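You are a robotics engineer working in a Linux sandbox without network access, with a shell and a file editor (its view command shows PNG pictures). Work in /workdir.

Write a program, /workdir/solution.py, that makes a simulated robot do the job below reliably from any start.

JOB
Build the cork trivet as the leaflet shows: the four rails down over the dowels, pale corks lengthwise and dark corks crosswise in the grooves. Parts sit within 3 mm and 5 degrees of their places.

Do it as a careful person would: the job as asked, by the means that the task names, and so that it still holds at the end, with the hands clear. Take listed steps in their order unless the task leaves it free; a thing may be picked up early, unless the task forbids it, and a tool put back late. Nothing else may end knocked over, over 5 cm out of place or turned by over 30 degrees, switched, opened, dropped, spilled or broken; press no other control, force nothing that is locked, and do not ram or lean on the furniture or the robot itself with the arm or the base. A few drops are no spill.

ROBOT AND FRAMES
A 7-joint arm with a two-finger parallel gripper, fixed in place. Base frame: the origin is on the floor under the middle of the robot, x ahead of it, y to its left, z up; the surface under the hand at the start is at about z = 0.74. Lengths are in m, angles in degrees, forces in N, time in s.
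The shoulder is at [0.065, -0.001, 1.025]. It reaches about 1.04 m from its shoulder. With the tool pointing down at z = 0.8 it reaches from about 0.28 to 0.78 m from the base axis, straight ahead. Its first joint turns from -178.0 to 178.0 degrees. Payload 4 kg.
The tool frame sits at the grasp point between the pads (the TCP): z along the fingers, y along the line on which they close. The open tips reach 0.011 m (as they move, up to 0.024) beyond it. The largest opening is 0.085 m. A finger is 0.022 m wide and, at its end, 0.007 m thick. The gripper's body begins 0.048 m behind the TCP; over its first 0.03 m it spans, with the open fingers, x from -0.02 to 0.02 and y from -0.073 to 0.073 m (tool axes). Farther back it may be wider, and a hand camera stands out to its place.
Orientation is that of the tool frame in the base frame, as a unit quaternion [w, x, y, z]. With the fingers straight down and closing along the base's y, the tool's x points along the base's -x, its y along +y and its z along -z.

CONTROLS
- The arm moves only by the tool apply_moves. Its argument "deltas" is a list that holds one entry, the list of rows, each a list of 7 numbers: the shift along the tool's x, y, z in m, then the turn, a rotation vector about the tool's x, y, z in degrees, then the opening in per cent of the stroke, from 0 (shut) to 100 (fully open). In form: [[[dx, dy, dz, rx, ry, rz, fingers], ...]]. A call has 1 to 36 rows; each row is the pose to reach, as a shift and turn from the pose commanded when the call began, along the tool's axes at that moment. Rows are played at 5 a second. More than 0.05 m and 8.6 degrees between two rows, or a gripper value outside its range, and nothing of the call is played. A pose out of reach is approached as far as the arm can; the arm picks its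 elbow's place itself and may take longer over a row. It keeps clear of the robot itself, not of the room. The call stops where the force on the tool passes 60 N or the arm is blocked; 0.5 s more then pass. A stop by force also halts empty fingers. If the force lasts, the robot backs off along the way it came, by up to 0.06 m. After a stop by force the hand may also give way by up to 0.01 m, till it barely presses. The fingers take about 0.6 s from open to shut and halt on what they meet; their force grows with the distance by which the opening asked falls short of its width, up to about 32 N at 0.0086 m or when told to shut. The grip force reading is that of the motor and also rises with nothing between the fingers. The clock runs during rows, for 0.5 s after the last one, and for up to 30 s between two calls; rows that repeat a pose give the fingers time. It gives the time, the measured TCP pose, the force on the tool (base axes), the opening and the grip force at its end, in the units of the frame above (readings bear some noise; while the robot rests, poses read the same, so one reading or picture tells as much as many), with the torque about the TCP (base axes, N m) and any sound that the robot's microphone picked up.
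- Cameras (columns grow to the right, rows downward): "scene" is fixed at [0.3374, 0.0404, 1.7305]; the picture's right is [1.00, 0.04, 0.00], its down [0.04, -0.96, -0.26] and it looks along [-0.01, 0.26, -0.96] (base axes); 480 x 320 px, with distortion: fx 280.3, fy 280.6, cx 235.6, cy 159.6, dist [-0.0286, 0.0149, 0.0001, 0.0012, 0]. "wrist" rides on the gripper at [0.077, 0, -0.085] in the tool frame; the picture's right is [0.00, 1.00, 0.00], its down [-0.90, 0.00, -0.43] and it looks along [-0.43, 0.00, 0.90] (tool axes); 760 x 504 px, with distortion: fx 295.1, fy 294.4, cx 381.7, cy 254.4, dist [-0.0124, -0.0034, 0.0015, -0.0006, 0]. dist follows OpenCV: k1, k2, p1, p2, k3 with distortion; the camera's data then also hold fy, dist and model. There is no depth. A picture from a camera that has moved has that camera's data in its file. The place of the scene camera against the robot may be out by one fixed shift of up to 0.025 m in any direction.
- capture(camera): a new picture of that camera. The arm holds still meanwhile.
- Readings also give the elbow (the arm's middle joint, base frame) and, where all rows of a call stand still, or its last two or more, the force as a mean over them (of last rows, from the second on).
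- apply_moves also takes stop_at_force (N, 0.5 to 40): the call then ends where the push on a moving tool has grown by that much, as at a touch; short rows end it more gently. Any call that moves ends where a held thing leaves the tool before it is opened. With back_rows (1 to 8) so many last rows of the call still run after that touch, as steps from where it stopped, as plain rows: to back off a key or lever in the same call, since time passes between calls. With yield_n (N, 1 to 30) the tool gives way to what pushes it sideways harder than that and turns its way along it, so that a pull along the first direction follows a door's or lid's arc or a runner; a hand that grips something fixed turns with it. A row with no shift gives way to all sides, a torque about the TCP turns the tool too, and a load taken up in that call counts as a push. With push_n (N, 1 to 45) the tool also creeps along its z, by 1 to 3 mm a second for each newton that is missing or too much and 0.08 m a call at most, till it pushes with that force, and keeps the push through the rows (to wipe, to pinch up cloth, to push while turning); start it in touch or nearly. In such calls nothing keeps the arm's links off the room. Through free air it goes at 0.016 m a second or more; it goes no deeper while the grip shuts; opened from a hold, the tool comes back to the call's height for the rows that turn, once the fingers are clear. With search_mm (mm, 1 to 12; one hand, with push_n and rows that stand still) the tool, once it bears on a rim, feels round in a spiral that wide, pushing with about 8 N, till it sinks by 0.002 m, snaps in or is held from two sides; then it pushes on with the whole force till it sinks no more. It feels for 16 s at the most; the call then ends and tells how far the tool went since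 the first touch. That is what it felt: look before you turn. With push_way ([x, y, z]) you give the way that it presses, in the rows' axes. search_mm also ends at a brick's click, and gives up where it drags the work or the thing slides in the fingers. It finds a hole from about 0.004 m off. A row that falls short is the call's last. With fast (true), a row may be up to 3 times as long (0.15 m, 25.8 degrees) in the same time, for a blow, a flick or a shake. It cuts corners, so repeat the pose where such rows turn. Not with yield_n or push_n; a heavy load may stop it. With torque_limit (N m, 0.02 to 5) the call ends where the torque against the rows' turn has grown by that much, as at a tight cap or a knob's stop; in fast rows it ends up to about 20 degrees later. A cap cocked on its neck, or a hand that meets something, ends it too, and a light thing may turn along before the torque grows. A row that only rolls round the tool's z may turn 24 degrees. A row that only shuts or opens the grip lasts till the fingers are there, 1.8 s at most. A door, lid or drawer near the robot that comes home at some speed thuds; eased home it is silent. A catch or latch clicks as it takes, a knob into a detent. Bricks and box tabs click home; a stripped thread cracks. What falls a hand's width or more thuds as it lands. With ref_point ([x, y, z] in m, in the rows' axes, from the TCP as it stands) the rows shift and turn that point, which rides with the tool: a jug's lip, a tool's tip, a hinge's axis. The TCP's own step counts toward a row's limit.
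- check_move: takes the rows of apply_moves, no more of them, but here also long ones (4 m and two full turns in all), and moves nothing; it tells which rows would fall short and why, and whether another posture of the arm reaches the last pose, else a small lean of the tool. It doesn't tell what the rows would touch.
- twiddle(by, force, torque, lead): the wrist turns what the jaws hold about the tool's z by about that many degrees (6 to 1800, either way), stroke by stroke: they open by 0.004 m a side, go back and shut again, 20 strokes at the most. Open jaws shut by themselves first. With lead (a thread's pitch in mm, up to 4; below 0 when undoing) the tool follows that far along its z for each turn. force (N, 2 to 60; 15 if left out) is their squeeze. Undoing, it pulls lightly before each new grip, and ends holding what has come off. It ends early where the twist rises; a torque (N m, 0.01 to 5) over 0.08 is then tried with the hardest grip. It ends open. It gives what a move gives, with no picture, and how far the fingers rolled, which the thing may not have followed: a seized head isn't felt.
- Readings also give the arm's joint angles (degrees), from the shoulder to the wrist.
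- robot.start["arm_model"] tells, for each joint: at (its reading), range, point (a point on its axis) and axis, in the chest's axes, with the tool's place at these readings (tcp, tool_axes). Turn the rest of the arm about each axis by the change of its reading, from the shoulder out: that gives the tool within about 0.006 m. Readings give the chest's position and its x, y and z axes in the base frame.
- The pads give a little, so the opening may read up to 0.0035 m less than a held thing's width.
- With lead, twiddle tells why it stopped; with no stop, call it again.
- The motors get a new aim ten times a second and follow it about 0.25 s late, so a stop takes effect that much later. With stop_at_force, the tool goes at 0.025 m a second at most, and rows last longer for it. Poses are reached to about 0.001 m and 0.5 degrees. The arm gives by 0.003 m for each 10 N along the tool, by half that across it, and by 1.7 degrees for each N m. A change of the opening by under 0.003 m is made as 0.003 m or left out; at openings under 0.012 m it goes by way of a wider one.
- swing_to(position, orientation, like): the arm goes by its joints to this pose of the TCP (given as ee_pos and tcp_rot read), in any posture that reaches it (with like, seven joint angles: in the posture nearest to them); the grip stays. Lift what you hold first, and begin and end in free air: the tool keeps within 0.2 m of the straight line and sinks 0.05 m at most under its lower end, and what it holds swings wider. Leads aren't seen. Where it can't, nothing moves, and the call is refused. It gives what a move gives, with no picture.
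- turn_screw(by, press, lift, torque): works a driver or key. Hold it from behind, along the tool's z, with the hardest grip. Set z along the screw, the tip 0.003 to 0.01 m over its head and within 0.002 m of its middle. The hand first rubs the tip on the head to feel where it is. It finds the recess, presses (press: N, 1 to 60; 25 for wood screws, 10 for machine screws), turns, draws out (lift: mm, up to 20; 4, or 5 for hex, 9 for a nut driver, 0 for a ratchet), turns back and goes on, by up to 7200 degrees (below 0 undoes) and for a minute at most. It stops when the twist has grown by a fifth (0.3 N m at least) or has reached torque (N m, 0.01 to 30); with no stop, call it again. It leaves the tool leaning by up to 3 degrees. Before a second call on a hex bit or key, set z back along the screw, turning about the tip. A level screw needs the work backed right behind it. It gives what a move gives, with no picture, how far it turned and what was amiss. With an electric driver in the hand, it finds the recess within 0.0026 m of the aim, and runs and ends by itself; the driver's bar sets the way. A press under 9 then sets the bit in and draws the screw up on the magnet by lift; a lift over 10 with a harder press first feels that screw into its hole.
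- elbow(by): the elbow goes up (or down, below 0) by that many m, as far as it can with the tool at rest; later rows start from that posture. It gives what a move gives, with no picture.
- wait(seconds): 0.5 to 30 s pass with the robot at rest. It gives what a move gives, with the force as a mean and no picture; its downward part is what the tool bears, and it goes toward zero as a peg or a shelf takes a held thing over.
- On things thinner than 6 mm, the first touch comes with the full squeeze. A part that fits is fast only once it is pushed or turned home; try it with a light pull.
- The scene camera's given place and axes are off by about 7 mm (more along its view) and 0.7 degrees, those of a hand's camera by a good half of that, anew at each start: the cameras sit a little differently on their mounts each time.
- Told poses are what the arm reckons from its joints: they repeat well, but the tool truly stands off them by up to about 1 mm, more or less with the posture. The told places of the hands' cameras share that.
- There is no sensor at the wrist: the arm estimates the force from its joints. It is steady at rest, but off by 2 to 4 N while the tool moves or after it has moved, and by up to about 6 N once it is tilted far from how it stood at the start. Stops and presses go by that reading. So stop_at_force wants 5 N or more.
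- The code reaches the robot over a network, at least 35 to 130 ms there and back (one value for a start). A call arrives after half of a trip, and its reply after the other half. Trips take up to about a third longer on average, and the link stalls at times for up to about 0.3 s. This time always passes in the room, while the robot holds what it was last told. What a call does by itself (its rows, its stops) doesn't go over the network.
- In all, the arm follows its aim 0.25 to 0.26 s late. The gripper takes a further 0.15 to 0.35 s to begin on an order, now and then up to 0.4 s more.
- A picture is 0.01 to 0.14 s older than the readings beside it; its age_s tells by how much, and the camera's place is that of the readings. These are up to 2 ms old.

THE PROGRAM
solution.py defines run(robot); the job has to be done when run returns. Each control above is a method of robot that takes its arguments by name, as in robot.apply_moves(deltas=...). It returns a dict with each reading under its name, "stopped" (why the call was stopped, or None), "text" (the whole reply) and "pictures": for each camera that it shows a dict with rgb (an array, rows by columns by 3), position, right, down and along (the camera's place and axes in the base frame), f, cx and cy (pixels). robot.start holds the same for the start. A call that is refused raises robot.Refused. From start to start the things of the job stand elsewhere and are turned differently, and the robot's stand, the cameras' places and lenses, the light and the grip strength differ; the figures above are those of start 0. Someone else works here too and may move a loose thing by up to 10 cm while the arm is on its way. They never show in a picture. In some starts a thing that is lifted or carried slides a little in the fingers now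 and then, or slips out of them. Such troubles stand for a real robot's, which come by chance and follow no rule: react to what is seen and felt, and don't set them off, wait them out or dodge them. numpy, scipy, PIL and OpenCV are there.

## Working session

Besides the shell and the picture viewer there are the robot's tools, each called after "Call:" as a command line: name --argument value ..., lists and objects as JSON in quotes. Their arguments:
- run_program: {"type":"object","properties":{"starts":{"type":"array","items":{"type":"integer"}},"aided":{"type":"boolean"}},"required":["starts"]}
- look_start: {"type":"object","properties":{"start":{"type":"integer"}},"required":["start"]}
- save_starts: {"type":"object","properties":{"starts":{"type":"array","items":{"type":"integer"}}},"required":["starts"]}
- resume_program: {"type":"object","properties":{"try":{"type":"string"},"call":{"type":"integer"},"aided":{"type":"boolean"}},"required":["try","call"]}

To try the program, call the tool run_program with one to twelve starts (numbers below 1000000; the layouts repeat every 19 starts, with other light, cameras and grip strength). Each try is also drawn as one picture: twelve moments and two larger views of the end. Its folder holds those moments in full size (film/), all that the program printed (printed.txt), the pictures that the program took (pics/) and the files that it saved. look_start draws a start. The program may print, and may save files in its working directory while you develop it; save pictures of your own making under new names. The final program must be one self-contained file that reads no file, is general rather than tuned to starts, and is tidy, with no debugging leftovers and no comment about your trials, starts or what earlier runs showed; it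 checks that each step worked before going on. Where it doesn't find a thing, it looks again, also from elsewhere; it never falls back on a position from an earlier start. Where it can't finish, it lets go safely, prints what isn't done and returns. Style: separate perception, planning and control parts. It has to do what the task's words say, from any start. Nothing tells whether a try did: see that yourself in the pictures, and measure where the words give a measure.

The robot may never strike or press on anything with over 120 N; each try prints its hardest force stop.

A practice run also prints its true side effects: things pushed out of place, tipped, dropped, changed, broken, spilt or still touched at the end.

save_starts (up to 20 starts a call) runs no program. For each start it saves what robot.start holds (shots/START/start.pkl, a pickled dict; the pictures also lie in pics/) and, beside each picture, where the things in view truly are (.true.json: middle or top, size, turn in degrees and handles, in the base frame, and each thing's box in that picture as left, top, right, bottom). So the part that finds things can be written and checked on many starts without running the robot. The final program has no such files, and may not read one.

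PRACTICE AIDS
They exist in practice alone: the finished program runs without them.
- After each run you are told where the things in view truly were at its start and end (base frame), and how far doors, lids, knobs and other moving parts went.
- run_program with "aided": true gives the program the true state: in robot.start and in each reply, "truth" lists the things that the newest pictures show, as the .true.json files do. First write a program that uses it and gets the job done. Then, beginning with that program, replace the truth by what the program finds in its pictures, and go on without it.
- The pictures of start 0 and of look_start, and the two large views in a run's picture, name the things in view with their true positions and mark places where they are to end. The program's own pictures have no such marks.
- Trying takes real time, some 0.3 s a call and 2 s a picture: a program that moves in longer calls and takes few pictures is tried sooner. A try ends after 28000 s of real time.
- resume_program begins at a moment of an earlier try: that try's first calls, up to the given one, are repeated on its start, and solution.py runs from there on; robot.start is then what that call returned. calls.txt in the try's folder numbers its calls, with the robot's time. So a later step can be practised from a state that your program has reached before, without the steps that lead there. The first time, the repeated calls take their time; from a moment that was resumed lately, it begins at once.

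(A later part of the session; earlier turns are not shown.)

```bash
cd /workdir && cat src/30_planning.py src/40_control.py
```

```text
# ======================================================================================
# Planning
# ======================================================================================

UPPER_ARM, FOREARM, WRIST_TO_TCP = 0.4208, 0.3143, 0.3095
WRIST_RANGE = (0.255, 0.718)     # of its distance from the shoulder
FINGERS_DOWN = np.diag([-1.0, 1.0, -1.0])
HOVER = 0.08                     # how far over its grasp a part is looked at
ROLL_OVER = 52.0                 # a rail that is let go at this roll falls onto its next face


@dataclass
class Scene:
    """What is known of the table."""
    table: np.ndarray = None
    leaflet: Thing = None
    board: Pose = None
    seated: list = field(default_factory=list)
    loose: list = field(default_factory=list)
    bare: TopView = None

    def placed(self, seat):
        return Thing(seat.shape, self.board @ seat.pose)

    def open_seats(self, shape):
        return [seat for seat in SEATS if seat.shape is shape and seat not in self.seated]

    def all_found(self):
        return all(sum(part.shape is shape for part in self.loose) >= len(self.open_seats(shape)) for shape in PARTS)

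    def on_board(self, part):
        above = self.board.into(part.skin)
        return bool((np.abs(above[:, :2]) < np.array(PLATE_HALF) - 0.002).all(1).any())

    def tall(self):
        return [self.leaflet] if self.leaflet else []

    def obstacles(self, but=None):
        trivet = [Thing(BOARD, self.board), Thing(DOWELS, self.board)] + [self.placed(seat) for seat in self.seated]
        return self.tall() + trivet + [part for part in self.loose if part is not but]


def azimuth(point):
    return bearing(np.asarray(point) - SHOULDER)


def hand_pose(point, heading, pitch=0.0, roll=0.0):
    """Fingers down, the camera looking along `heading`; pitch swings the tips that way, roll to its left."""
    return Pose(point, turn((0, 0, heading)) @ turn((0, -pitch, 0)) @ turn((roll, 0, 0)) @ FINGERS_DOWN)


def lean_of(pose):
    """The rotation vector that takes fingers from straight down to where they point."""
    axis = np.cross(-UP, pose.R[:, 2])
    return unit(axis) * math.degrees(math.atan2(np.linalg.norm(axis), -pose.R[2, 2]))


def wrist_of(pose):
    return pose.p - WRIST_TO_TCP * pose.R[:, 2]


def twist_of(pose):
    """About the angle of the last joint: 0 with the camera on the side away from the shoulder."""
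    upright = turn(-lean_of(pose)) @ pose.R
    return wrap(bearing(upright[:, 0]) - azimuth(wrist_of(pose)))


def plain_posture(pose):
    """Joint angles with the elbow straight up, near enough to judge a pose and choose a posture by."""
    reach = wrist_of(pose) - SHOULDER
    span = np.clip(np.linalg.norm(reach), *WRIST_RANGE)
    bend = math.degrees(math.acos((span ** 2 - UPPER_ARM ** 2 - FOREARM ** 2) / (2 * UPPER_ARM * FOREARM)))
    lift = math.degrees(math.acos((span ** 2 + UPPER_ARM ** 2 - FOREARM ** 2) / (2 * UPPER_ARM * span)))
    shoulder = math.degrees(math.atan2(np.hypot(*reach[:2]), reach[2])) - lift
    outward = math.degrees(math.atan2(pose.R[:, 2] @ direction(bearing(reach)), -pose.R[2, 2]))
    return [bearing(reach), shoulder, 0.0, bend, 0.0, 180 - shoulder - bend - outward, twist_of(pose)]


def strain(pose):
    """How awkward a hand pose is for the arm; infinite where it is out of reach."""
    if not WRIST_RANGE[0] < np.linalg.norm(wrist_of(pose) - SHOULDER) < WRIST_RANGE[1]:
        return math.inf
    joints = plain_posture(pose)
    if abs(joints[0]) > 115 or not 6 < joints[5] < 112 or abs(joints[6]) > 172:
        return math.inf
    return (joints[6] / 110) ** 4


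@functools.lru_cache(maxsize=32)
def hand_skin(*openings):
    """Points on the hand, in the tool frame, with the fingers at each of the openings."""
    return np.concatenate([box.skin(0.025) for box in HAND_BOXES] + [
        box.skin(0.004 if box.high[2] > tip_reach(opening) - 0.02 else 0.012)
        for opening in openings for box in finger_boxes(opening)])


def clearance(points, obstacles):
    """How near the points come to the table or an obstacle."""
    low = points[points[:, 2] < max(TABLE_Z + 0.09, points[:, 2].min() + 1e-6)]
    return min([points[:, 2].min() - TABLE_Z] + [
        thing.distance(points if thing.shape is LEAFLET else low).min() for thing in obstacles])


def cheapest(options, extra):
    """Of (cost, option) pairs, the option for which cost plus `extra(option)` is least; None if all are infinite."""
    best, least = None, math.inf
    for cost, option in sorted(options, key=lambda pair: pair[0]):
        if cost >= least:
            break
        cost += extra(option)
        if cost < least:
            best, least = option, cost
    return best


def crowding(gap, least, ample):
    """A cost that is nothing for an ample gap and infinite below the least one."""
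    return math.inf if gap < least else 4 * float(ramp(gap, ample, least))


def camera_view(target, distance, heading, pitch=-SIGHT_SLANT, roll=0.0):
    """The hand pose that shows `target` in the part of the picture that the fingers leave free."""
    R = hand_pose((0, 0, 0), heading, pitch, roll).R
    sight = R @ turn((0, -SIGHT_SLANT, 0)) @ UP
    return Pose(np.asarray(target) - distance * sight - R @ CAMERA_AT, R)


def plan_view(target, distance, scene, headings=range(0, 360, 30), pitch=-SIGHT_SLANT):
    """A pose to look at `target` from: at one of the headings and as near to the given pitch as can be."""
    options = []
    for heading, tilt, roll in itertools.product(headings, (0, -14, 14, -28), (0, -14, 14, -28, 28)):
        pose = camera_view(target, distance, heading, pitch + tilt, roll)
        options.append((0.2 * math.hypot(tilt, roll) + strain(pose), pose))
    return cheapest(options, lambda pose: crowding(
        clearance(pose.out(hand_skin(MAX_OPENING)), scene.tall()), 0.01, 0.03))


def straight_path(start, end):
    return lambda t: start.nudged(t * start.step_to(end))


def arc_path(start, end):
    """Carries the wrist round the shoulder; the hand turns early, the way that its last joint allows."""
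    def coordinates(pose):
        wrist = wrist_of(pose) - SHOULDER
        return np.r_[np.hypot(*wrist[:2]), bearing(wrist), pose.p[2], twist_of(pose), lean_of(pose)]

    a, b = coordinates(start), coordinates(end)

    def at(t):
        radius, angle, z, _, *lean = a + t * (b - a)
        twist = a[3] + min(1.0, t / 0.7) * (b[3] - a[3])
        R = turn(lean) @ hand_pose((0, 0, 0), angle + twist + 180).R
        point = SHOULDER + radius * direction(angle) + WRIST_TO_TCP * R[:, 2]
        return Pose((point[0], point[1], z), R)
    return at


def along_path(path, stride):
    """Poses at most `stride` and a row's turn apart, easing in at the end so that it is met exactly."""
    ts = np.linspace(0, 1, 41)
    poses = [path(t) for t in ts]
    steps = np.array([a.step_to(b) for a, b in zip(poses, poses[1:])])
    cost = np.maximum(np.linalg.norm(steps[:, :3], axis=1) / stride, np.linalg.norm(steps[:, 3:], axis=1) / 7.5)
    spent = np.r_[0, np.cumsum(cost + 1e-9)]
    ease, total = min(0.006 / stride, 0.3), spent[-1]
    if total < 2 * ease:
        return [path(1.0)]
    marks = np.r_[np.linspace(0, total - ease, math.ceil(total - ease) + 1)[1:], total]
    return [path(t) for t in np.interp(marks, spent, ts)]


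def plan_route(start, goal, height, skin, scene):
    """Paths up to `height`, over to the goal and down, drawn in toward the robot as far as the leaflet asks."""
    def drawn_in(pose, radius):
        wrist = (wrist_of(pose) - SHOULDER) * (1, 1, 0)
        return pose.shifted(-unit(wrist) * max(0.0, np.linalg.norm(wrist) - radius))

    def gap(pose):
        return clearance(pose.out(skin), scene.tall())

    rise, over = (pose.shifted(UP * max(0.0, height - pose.p[2])) for pose in (start, goal))
    needed = min(0.02, gap(rise), gap(over)) - 0.002
    for radius in (1.0, 0.55, 0.48, 0.42, 0.36, 0.3):
        stops = [rise, drawn_in(rise, radius), drawn_in(over, radius), over]
        middle = arc_path(*stops[1:3])
        if all(gap(middle(t)) > needed for t in np.linspace(0, 1, 25)):
            break
    before, after = ([straight_path(a, b) for a, b in zip(poses, poses[1:]) if np.linalg.norm(a.p - b.p) > 5e-4]
                     for poses in ([start] + stops[:2], stops[2:] + [goal]))
    return before + [middle] + after


def upright(part):
    """The roll that turns a part's frame into the like one that points most nearly up, and that frame."""
    up = part.pose.R.T @ UP
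    roll = math.degrees(math.atan2(-up[1], up[2]))
    if part.shape in RAILS:
        roll = 90 * round(roll / 90)
    return roll, part.pose.nudged((0, 0, 0, roll, 0, 0))


@dataclass
class Grasp:
    shape: Shape
    hand: Pose
    hold: Pose          # the part's upright frame in the tool frame
    width: float        # of the part between the pads
    opening: float      # on the way down
    final: bool         # whether the part can go to its seat in this grasp
    roll_over: float = 0.0      # the roll at which it is to be set down


def grasp_options(part):
    """Ways to take a part, with their costs. Leaning ones reach nearer and farther, to fetch it."""
    roll_needed, frame = upright(part)

    def hand(point, heading, pitch, roll, width, rise):
        """The pose in the part's frame with the finger tips `rise` short of its axis."""
        return hand_pose(point, heading, pitch, roll) @ Pose((0, 0, -tip_reach(width) - rise))

    if part.shape in RAILS:
        for heading, shift, pitch, roll, opening in itertools.product(
                (0, 180), (0, 0.02, -0.025, 0.05, -0.05), (0, -18, 18), (0, -8, 8, -16, 16), (0.034, 0.026)):
            square = pitch == roll == 0
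            roll_over = np.sign(roll_needed) * ROLL_OVER * square
            point = -direction(heading) * (shift + part.shape.hole_x - 0.5 * (CAMERA_AT[0] + part.shape.hole_x))
            local = hand(point, heading, pitch, roll, RAIL_SIDE, 0.003 if roll_over else 0.001)
            final = square and not roll_needed and 0 <= shift <= 0.02
            cost = 10 * (not final) + 5 * (not square) + 0.1 * abs(pitch) + 0.15 * abs(roll) + 60 * abs(shift)
            yield cost + 2 * (opening < 0.03), Grasp(
                part.shape, frame @ local, local.inverse(), RAIL_SIDE, opening, final, roll_over)
        return
    for heading, pitch, rise, opening in itertools.product(
            (90, 270), (0, -12, 12, -24, 24, -36, 36), (0.002, 0.005, 0.008), (0.064, 0.055)):
        local, unpitched = (hand((0, 0, 0), heading, angle, 0, CORK_LENGTH, rise) for angle in (pitch, 0))
        yield 0.1 * abs(pitch) + 900 * (rise - 0.002) + 2 * (opening < 0.06), Grasp(
            part.shape, frame @ local, unpitched.inverse(), CORK_LENGTH, opening, True)
    for heading, pitch, roll, opening in itertools.product(
            (0, 180), (0, -12, 12, -24, 24, -36, 36), (0, -15, 15), (0.044, 0.032)):
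        local = hand((0, 0, 0), heading, pitch, roll, 2 * CORK_RADIUS, -0.004)
        yield 10 + 0.1 * abs(pitch) + 0.1 * abs(roll) + 2 * (opening < 0.04), Grasp(
            part.shape, frame @ local, local.inverse(), 2 * CORK_RADIUS, opening, False)


def plan_grasp(part, obstacles, failed=()):
    """The best grasp that is in reach, clear of the obstacles and unlike those that failed; or None."""
    def difficulty(grasp):
        cost = strain(grasp.hand) + strain(grasp.hand.shifted(UP * HOVER))
        if cost == math.inf:
            return cost
        steps = (grasp.hand.step_to(other) for other in failed)
        cost += 6 * sum(np.linalg.norm(step[:3]) < 0.012 and np.linalg.norm(step[3:]) < 7 for step in steps)
        points = grasp.hand.out(hand_skin(grasp.opening, grasp.width))
        return cost + crowding(clearance(points, obstacles), 0.0005, 0.005)
    return cheapest(grasp_options(part), difficulty)


def just_clear(hand, skin, obstacles):
    """The hand pose, raised till the fingers clear the table and the obstacles."""
    for lift in np.arange(0, 0.02, 0.0005):
        if clearance(hand.out(skin) + UP * lift, obstacles) > 0.001:
            break
    return hand.shifted(UP * lift)


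def plan_flip(seat, grasp, scene):
    """Which way round a held part is to go into its seat, as a turn about the vertical; or None."""
    def difficulty(flip):
        hand = scene.placed(seat).pose @ Pose.flat((0, 0, 0.005), flip) @ grasp.hold.inverse()
        return (strain(hand) + strain(hand.shifted(UP * 0.04))
                + crowding(clearance(hand.out(hand_skin(grasp.width)) + UP * 0.02, scene.tall()), 0.0, 0.03))
    return cheapest([(0, 0), (0, 180)], difficulty)


def plan_rest(grasp, hand, scene, failed=()):
    """A hand pose that sets the held part down on bare table, where it can be taken for its seat; or None."""
    shape, now = grasp.shape, hand @ grasp.hold
    room = cv2.distanceTransform((scene.bare.like("table") > 0.5).astype(np.uint8), cv2.DIST_L2, 5) * scene.bare.cell
    spots = scene.bare.points[::6, ::6][room[::6, ::6] > 0.045]
    radii = np.linalg.norm((spots - SHOULDER)[:, :2], axis=1)
    spots = [spot for spot in spots[(0.31 < radii) & (radii < 0.62)]
             if all(np.linalg.norm((spot - other)[:2]) > 0.06 for other in failed)]
    obstacles, skin = scene.obstacles(), hand_skin(grasp.width, grasp.width + 0.008)
    axis = np.linspace(-0.5, 0.5, 9)[:, None] * (shape.length, 0, 0)

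    def resting(spot, yaw):
        pose = Pose.flat((*spot[:2], 0), yaw).nudged((0, 0, 0, grasp.roll_over, 0, 0))
        return Thing(shape, pose.shifted(UP * (TABLE_Z - (shape.corners @ pose.R.T)[:, 2].min())))

    def difficulty(place):
        part = resting(*place)
        if scene.bare.at(room, part.pose.out(axis)).min() < 0.04:
            return math.inf
        pose = part.pose @ grasp.hold.inverse()
        cost = strain(pose) + strain(pose.shifted(UP * 0.04))
        if cost == math.inf or min(thing.distance(part.skin).min() for thing in obstacles) < 0.035:
            return math.inf
        return cost + crowding(clearance(pose.out(skin) + UP * 0.02, scene.tall()), 0.015, 0.04)

    place = cheapest([(10 * np.linalg.norm((spot - now.p)[:2]) + abs(twist) / 90, (spot, now.yaw + twist))
                      for spot in spots for twist in (0, -30, 30, -60, 60, -90, 90, 180)], difficulty)
    return place and just_clear(resting(*place).pose @ grasp.hold.inverse(), skin, [])


# ======================================================================================
# Control
# ======================================================================================

CARRY_LEVEL = TABLE_Z + 0.047    # that finger tips and held parts stay above between places


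class Trouble(Exception):
    """A step did not work; the message says what was seen or felt."""


class Arm:
    """Moves the hand through base-frame poses and keeps its newest readings."""

    def __init__(self, robot):
        self.robot, self.reading = robot, robot.start
        self.order, self.grasp = MAX_OPENING, None
        self.mount, self.gains = Pose(), None

    @property
    def pose(self):
        w, x, y, z = self.reading["tcp_rot"]
        return Pose(self.reading["ee_pos"], Rotation.from_quat([x, y, z, w]).as_matrix())

    @property
    def opening(self):
        return self.reading["grip_width"]

    def look(self):
        reply = self.robot.capture(camera="wrist")
        self.note(reply)
        return View(reply["pictures"]["wrist"], self.pose, self.opening, self.mount, self.gains)

    def note(self, reply):
        """Takes in a reply, and tells when the fingers have lost their part."""
        self.reading = {**self.reading, **reply}
        if self.grasp and ("left the tool" in (reply["stopped"] or "") or self.opening < self.grasp.width - 0.008):
            shape, self.grasp = self.grasp.shape, None
            raise Trouble(f"the {shape.name} slipped out of the fingers")

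    def play(self, poses, **options):
        """Goes through the poses; True if a touch that was asked for ended the move."""
        percent = float(np.clip(100 * self.order / MAX_OPENING, 0, 100))
        while poses:
            base, rows = self.pose, []
            for pose in poses[:36]:
                step = base.step_to(pose)
                if rows and np.linalg.norm(step[3:]) > 165:
                    break
                rows.append([*map(float, step), percent])
            poses = poses[len(rows):]
            try:
                self.note(self.robot.apply_moves(deltas=[rows], **options))
            except self.robot.Refused as refusal:
                raise Trouble(f"a move was refused: {refusal}") from refusal
            if self.reading["stopped"] and options:
                return True
            if self.reading["stopped"] or "out of reach" in self.reading["text"]:
                raise Trouble(f"a move was not completed: {self.reading['stopped'] or 'out of reach'}")
        return False

    def move(self, goal, stride=0.02):
        self.play(along_path(straight_path(self.pose, goal), stride))

    def rise(self, by):
        self.move(self.pose.shifted(UP * by), 0.015)

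    def feel(self, goal, force=8.0, stride=0.004):
        """Comes over the goal, then goes down to it until something is touched; gives the height left to go."""
        height = self.pose.p[2] - goal.p[2]
        heights = np.linspace(max(0.0, height - 0.005), 0, 1 + max(0, math.ceil((height - 0.005) / stride)))
        first = along_path(straight_path(self.pose, goal.shifted(UP * heights[0])), 0.02)
        touched = self.play(first + [goal.shifted(UP * h) for h in heights[1:]], stop_at_force=force)
        return self.pose.p[2] - goal.p[2] if touched else 0.0

    def travel(self, goal, scene):
        """Takes the hand, and what it holds, over the things on the table and round the leaflet."""
        skin = hand_skin(round(self.opening, 2), self.order)
        if self.grasp:
            skin = np.concatenate([skin, self.grasp.hold.out(self.grasp.shape.skin)])
        height = CARRY_LEVEL + max(-(skin @ pose.R.T)[:, 2].min() for pose in (self.pose, goal))
        paths = plan_route(self.pose, goal, height, skin, scene)
        self.play([pose for path in paths for pose in along_path(path, 0.02 if self.grasp else 0.04)])

    def grip(self, opening):
        self.order = opening
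        self.play([self.pose])
        return self.opening

    def release(self, opening):
        self.grasp = None
        self.grip(opening)

    def swing(self, goal):
        """Goes by the joints, into the plain elbow-up posture."""
        x, y, z, w = map(float, Rotation.from_matrix(goal.R).as_quat())
        try:
            self.note(self.robot.swing_to(position=goal.p.tolist(), orientation=[w, x, y, z],
                                          like=[float(angle) for angle in plain_posture(goal)]))
        except self.robot.Refused:
            return False
        return not self.reading["stopped"]
```

```bash
cd /workdir && cat dev/hooks.py dev/exp1.py dev/exp2.py dev/off.py dev/t2.py dev/t3.py
```

```text
# ---- development hooks
import pickle as _pk
class Recorder:
    def __init__(s, robot):
        s._r=robot; s.start=robot.start; s.Refused=robot.Refused; s.log=[]; s.n=0; s.truth=robot.start.get('truth')
        s.log.append(('start',{}, {k:v for k,v in robot.start.items() if k!='pictures'}))
    def __getattr__(s,name):
        def call(**kw):
            s.n+=1
            try: r=getattr(s._r,name)(**kw)
            except s.Refused as e:
                s.log.append((name,kw,str(e))); print('  REFUSED',s.n,name,e); raise
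            if r.get('truth'): s.truth=r['truth']
            s.log.append((name,kw,{k:v for k,v in r.items() if k!='pictures'}))
            extra=[l for l in r['text'].split('\n') if not l.startswith(('t:','ee_pos','tcp_rot','ft_','grip_','joint','elbow','chest','taken'))]
            if name!='check_move' and (extra or r['stopped']): print('  [%d %s]'%(s.n,name),r['stopped'],extra,r.get('ee_pos'),r.get('ft_force'))
            return r
        return call
    def save(s): _pk.dump(s.log,open('log.pkl','wb'))
def show(arm,tag):
    r=arm.reading; print(f'[{arm.robot.n}]',tag,r['t'],r['ee_pos'],r['joint angles'],'F',r['ft_force'],'g',r['grip_width'],r['grip_force'])
def mm(step): return np.round(np.r_[np.array(step[:3])*1e3,step[3:]],2).tolist()
def run(robot):
    robot=Recorder(robot)
    try: exp(robot)
    finally: robot.save()
def exp(robot):
    arm=Arm(robot); T=robot.truth
    def true(name): return [Pose.flat(t['centre'],t['yaw']+(90 if 'cork' in name else 0)) for t in T if t['name']==name]
    b=true('trivet board')[0]; board=Pose.flat((*b.p[:2],TABLE_Z),b.yaw); az=azimuth(board.p)
    arm.swing(camera_view(board.p,0.42,az+180+90,-20)); show(arm,'swing')
    v=arm.look(); arm.gains=v.gains; print(v.gains)
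    fits=[]
    for tw,pitch,d in ((100,-25,.2),(55,5,.19),(0,0,.22),(-55,5,.19),(-100,-25,.2)):
        arm.travel(camera_view(board.p+UP*.012,d,az+180+tw,pitch),0.8); show(arm,'cal')
        f=fit_board(arm.look(),board,[.01,.01,.01,1,1,2],0.008); fits.append(f); print(f.support,f.sought,mm(board.step_to(f.pose)))
    arm.mount,board,err=calibrate(fits,board,arm.mount); print('mount',mm(Pose().step_to(arm.mount)),board.p,board.yaw,err)
    def best(point,yaw,**kw): return min((hand_pose(point,yaw+k,**kw) for k in (0,180)),key=lambda p:abs(twist_of(p)))
    seated=[]
    rails=true('long frame rail')+true('short frame rail')
    for t in robot.truth:
        if t['name']=='short frame rail' and all(np.linalg.norm(r.p-t['centre'])>.01 for r in rails): rails.append(Pose.flat(t['centre'],t['yaw']))
    for seat,guess in zip(SEATS[:4],rails):
        sh=seat.shape; D=0.008
        z=lambda top: top-D+tip_reach(0.016)
        h=best((*guess.p[:2],z(0.756)),guess.yaw)
        arm.order=0.034
        arm.travel(h.shifted(UP*0.05),0.83); show(arm,'hover')
        f=fit_part([arm.look()],sh,guess,[.01,.01,.002,1,1,3],0.005); print('rail',f.support,f.sought,mm(guess.step_to(f.pose)))
        h=best((*f.pose.p[:2],z(0.756)),f.pose.yaw)
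        arm.move(h,0.02); show(arm,'down'); arm.grip(0.0); show(arm,'grip')
        hold=arm.pose.inverse()@f.pose
        arm.move(arm.pose.shifted(UP*0.04),0.015); show(arm,'lift')
        v=arm.look(); f=fit_part([v],sh,v.tool@hold,[.005,.002,.002,.5,2,1],0.003); print('hold',f.support,f.sought,mm((v.tool@hold).step_to(f.pose)))
        hold=v.tool.inverse()@f.pose
        def target(up):
            c=[board@seat.pose@Pose.flat((0,0,up),k)@hold.inverse() for k in (0,180)]
            return min(c,key=lambda p:abs(twist_of(p)))
        arm.travel(target(0.028),0.812); show(arm,'over')
        for up in (0.023,0.012):
            v=arm.look(); f=fit_part([v],sh,v.tool@hold,[.005,.002,.002,.5,2,1],0.002); print('hold',f.support,f.sought,mm((v.tool@hold).step_to(f.pose)))
            hold=v.tool.inverse()@f.pose
            g=fit_board(v,board,[.005,.005,.0005,.1,.1,2],0.003,seated,[Thing(sh,f.pose)]); print('board',g.support,g.sought,mm(board.step_to(g.pose)))
            board=g.pose; print('rail vs seat',mm((board@seat.pose).step_to(f.pose)))
            if up>.02: arm.move(target(up))
        arm.move(target(0.006),0.004,stop_at_force=12); show(arm,'insert'); v=arm.look()
        f=fit_part([v],sh,v.tool@hold,[.005,.002,.002,.5,2,1],0.002); print('rail vs seat',mm((board@seat.pose).step_to(f.pose)))
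        arm.grip(0.024); show(arm,'open')
        arm.move(arm.pose.shifted(UP*0.03)); v=arm.look()
        f=fit_part([v],sh,board@seat.pose,[.002,.002,.005,.5,2,1],0.004); print('released',f.support,mm((board@seat.pose).step_to(f.pose)))
        arm.grip(0.0); p=arm.pose; p.p[2]=TABLE_Z+0.022+0.024-0.006
        arm.move(p,0.005,stop_at_force=15); show(arm,'press')
        arm.move(arm.pose.shifted(UP*0.04)); v=arm.look()
        f=fit_part([v],sh,board@seat.pose,[.002,.002,.005,.5,2,1],0.004); print('pressed',f.support,mm((board@seat.pose).step_to(f.pose)))
        seated.append(seat)
    corks=true('pale trivet cork')+true('dark trivet cork')
    for seat,guess in zip(SEATS[4:],corks):
        sh=seat.shape; tipz=tip_reach(0.049)
        h=best(guess.p+UP*(tipz+0.002),guess.yaw+90); arm.order=0.064
        arm.travel(h.shifted(UP*0.05),0.83); show(arm,'hover')
        f=fit_part([arm.look()],sh,guess,[.01,.01,.003,1e-3,2,5],0.005); print('cork',f.support,f.sought,mm(guess.step_to(f.pose)))
        h=best((*f.pose.p[:2],0.756+tipz+0.002),f.pose.yaw+90)
        arm.move(h,0.02); arm.grip(0.0); show(arm,'grip'); hold=arm.pose.inverse()@f.pose
        arm.move(arm.pose.shifted(UP*0.04),0.015)
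        def target(up):
            c=[board@seat.pose@Pose.flat((0,0,up),k)@hold.inverse() for k in (0,180)]
            return min(c,key=lambda p:abs(twist_of(p)))
        arm.travel(target(0.03),0.82); show(arm,'over')
        v=arm.look(); f=fit_part([v],sh,v.tool@hold,[.001,.003,.003,1e-3,1,1],0.003); print('hold',f.support,f.sought,mm((v.tool@hold).step_to(f.pose)))
        g=fit_board(v,board,[.005,.005,.0005,.1,.1,2],0.003,seated,[Thing(sh,f.pose)]); print('board',g.support,g.sought,mm(board.step_to(g.pose)))
        if g.support>.5: board=g.pose
        arm.move(target(0.008),0.005,stop_at_force=10); show(arm,'insert')
        arm.grip(0.054); arm.move(arm.pose.shifted(UP*0.05)); v=arm.look()
        f=fit_part([v],sh,board@seat.pose,[.002,.002,.005,1e-3,2,2],0.003); print('released',f.support,mm((board@seat.pose).step_to(f.pose)))
        seated.append(seat)
    arm.travel(camera_view(board.p,0.2,az+180+90,-20),0.85); arm.look()
def run(robot):
    robot=Recorder(robot)
    try: exp(robot)
    finally: robot.save()
def exp(robot):
    arm=Arm(robot)
    p=arm.pose
    arm.move(Pose((*p.p[:2],max(p.p[2],1.09)),p.R))
    azs=list(range(105,-106,-30))
    for k,az in enumerate(azs):
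        goal=camera_view((*(SHOULDER+0.48*direction(az))[:2],TABLE_Z),0.46,az+180+90,-11.5)
        if k==0: arm.swing(goal)
        else: arm.travel(goal,1.0,0.048)
        v=arm.look()
"""offline helpers"""
import sys,glob,json,pickle,os
exec(''.join(open(f).read() for f in sorted(glob.glob('/workdir/src/*.py'))))
np.set_printoptions(linewidth=200,suppress=True,precision=3)
def mm(step): return np.round(np.r_[np.array(step[:3])*1e3,step[3:]],2).tolist()
class Run:
    def __init__(s,d,mount=None):
        s.d=d if d.startswith('/') else '/workdir/runs/'+d; s.log=pickle.load(open(s.d+'/log.pkl','rb')); s.mount=mount or Pose(); s.gains=None
        s.caps=[i for i,l in enumerate(s.log) if l[0]=='capture']
        fs=sorted(glob.glob(s.d+'/pics/*.json'),key=lambda f:int(os.path.basename(f).split('_')[0]))
        fs=[f[:-5] for f in fs if not os.path.basename(f).startswith('000') and 'true' not in f]
        s.files=dict(zip(s.caps[::-1],fs[::-1])); s.files[0]=s.d+'/pics/000_wrist'
    def pic(s,n):
        p=json.load(open(s.files[n]+'.json'))
        for k in('position','right','down','along','dist'): p[k]=np.array(p[k])
        p['rgb']=cv2.imread(s.files[n]+'.png')[:,:,::-1].copy(); return p
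    def reading(s,n):
        while not(isinstance(s.log[n][2],dict) and 'ee_pos' in s.log[n][2]): n-=1
        return s.log[n][2]
    def view(s,n):
        r=s.reading(n); w,x,y,z=r['tcp_rot']
        v=View(s.pic(n),Pose(r['ee_pos'],Rotation.from_quat([x,y,z,w]).as_matrix()),r['grip_width'],s.mount,s.gains)
        if s.gains is None: s.gains=v.gains
        return v
def draw(view,fits=(),crop=None,k=1,mask=False,gamma=0.75,things=()):
    im=np.clip((np.clip(view.picture['rgb']*view.gains,0,255)/255.)**gamma*255,0,255).astype(np.uint8)[:,:,::-1].copy()
    if mask: im[view.clear<.5]=(im[view.clear<.5]*.6+np.array([80,0,0])).astype(np.uint8)
    x0,y0=0,0
    if crop: x0,y0,w,h=crop; im=im[y0:y0+h,x0:x0+w]
    im=cv2.resize(im,None,fx=k,fy=k,interpolation=cv2.INTER_CUBIC)
    def dot(q,c,r=1): cv2.circle(im,(int(((q[0]-x0+.5)*k-.5)*16),int(((q[1]-y0+.5)*k-.5)*16)),int(16*r),c,-1,cv2.LINE_AA,4)
    for f in fits:
        for m in f.matches:
            if not len(m.points) or m.view is not view: continue
            r=m.misses(f.pose)
            for q,p,e in zip(view.project(f.pose.out(m.points)),m.pixels,r):
                dot(q,(0,255,255) if abs(e)<1 else (255,0,255))
                if abs(e)>=1: dot(p,(0,0,255))
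    for t in things:
        e=t.shape.outline(t.pose.into(view.camera.p))
        for q in view.project(t.pose.out(e.points)):
            if abs(q).max()<2000: dot(q,(255,255,0))
    return im
def sheet(ims,cols,name='/workdir/v/a.png'):
    h=max(i.shape[0] for i in ims); w=max(i.shape[1] for i in ims)
    ims=[np.pad(i,((0,h-i.shape[0]),(0,w-i.shape[1]),(0,0))) for i in ims]
    while len(ims)%cols: ims.append(ims[0]*0)
    cv2.imwrite(name,np.vstack([np.hstack(ims[i:i+cols]) for i in range(0,len(ims),cols)]))
NAMES={'long frame rail':LONG_RAIL,'short frame rail':SHORT_RAIL,'pale trivet cork':PALE_CORK,'dark trivet cork':DARK_CORK,'trivet board':BOARD}
def truths(R,calls):
    out=[]
    for n in calls:
        for t in R.log[n][2].get('truth',[]):
            if t['name'] in NAMES and not any(o.shape is NAMES[t['name']] and np.linalg.norm(o.pose.p-t['centre'])<.003 for o in out):
                out.append(Thing(NAMES[t['name']],Pose.flat(t['centre'],t['yaw']+(90 if 'cork' in t['name'] else 0))))
    return out
def versus(p,T):
    c=[t for t in T if t.shape is p.shape]
    if not c: return None
    t=min(c,key=lambda t:np.linalg.norm(t.pose.p-p.pose.p))
    return np.round(np.r_[(p.pose.p-t.pose.p)*1e3,wrap(p.pose.yaw-t.pose.yaw,180)],1).tolist()
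exec(open('/workdir/dev/off.py').read())
R=Run('005_start0',Pose().nudged([.00028,-.00042,.0077,-.10,-.015,.36])); R.view(R.caps[0])
for n in (91,102,113,124,135,146,157,169,180,192,204,215):
    v=R.view(n); T=[t for t in truths(R,[n]) if t.shape in CORKS]
    t=min(T,key=lambda t:np.linalg.norm(t.pose.p-v.tool.p))
    f=fit_part([v],t.shape,t.pose,[.01,.01,.01,1e-3,.3,5],.003)
    g=fit_part([v],t.shape,t.pose,[.01,.01,1e-5,1e-3,.3,5],.003); m=g.matches[0]; r=m.misses(g.pose); lw=m.lengthwise[m.found]
    print(n,t.shape.name,'%.2f %.2f'%(f.lengthwise,f.crosswise),mm(t.pose.step_to(f.pose))[:3],'px miss at true z: sides %.2f ends %.2f'%(np.median(r[lw]),np.median(r[~lw])))
exec(open('/workdir/dev/off.py').read())
ims=[]
for d in ('007_start2','008_start5','008_start9'):
    R=Run(d); vs=[R.view(n) for n in R.caps]
    R.gains=View.balance(np.concatenate([v.picture['rgb'] for v in vs]).astype(np.float32)); vs=[R.view(n) for n in R.caps]
    T=truths(R,R.caps)
    tb=[t for t in T if t.shape is BOARD][0]
    top=TopView(vs,Pose((*tb.pose.p[:2],TABLE_Z+.014)),(0.3,.4),0.002)
    ims.append(np.clip(top.rgb*1.3,0,255).astype(np.uint8)[::-1,:,::-1])
    for m in ('rail','wood','pale'): ims.append(cv2.cvtColor((top.like(m)*255).astype(np.uint8)[::-1],cv2.COLOR_GRAY2BGR))
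    for t in T:
        if t.shape in RAILS:
            v=best_view(vs,t); f=fit_loose([v],t,0.008)
            c=v.sample(v.soft,v.project(t.pose.out(np.c_[np.linspace(-.05,.05,9),np.zeros(9),np.full(9,.008)]))[None])[0].mean(0); l=np.log(c+4)
            print(d,t.shape.name,'%.2f %.2f'%(f.lengthwise,f.crosswise),mm(t.pose.step_to(f.pose)),c.round(),-np.diff(l))
sheet(ims,4)
```

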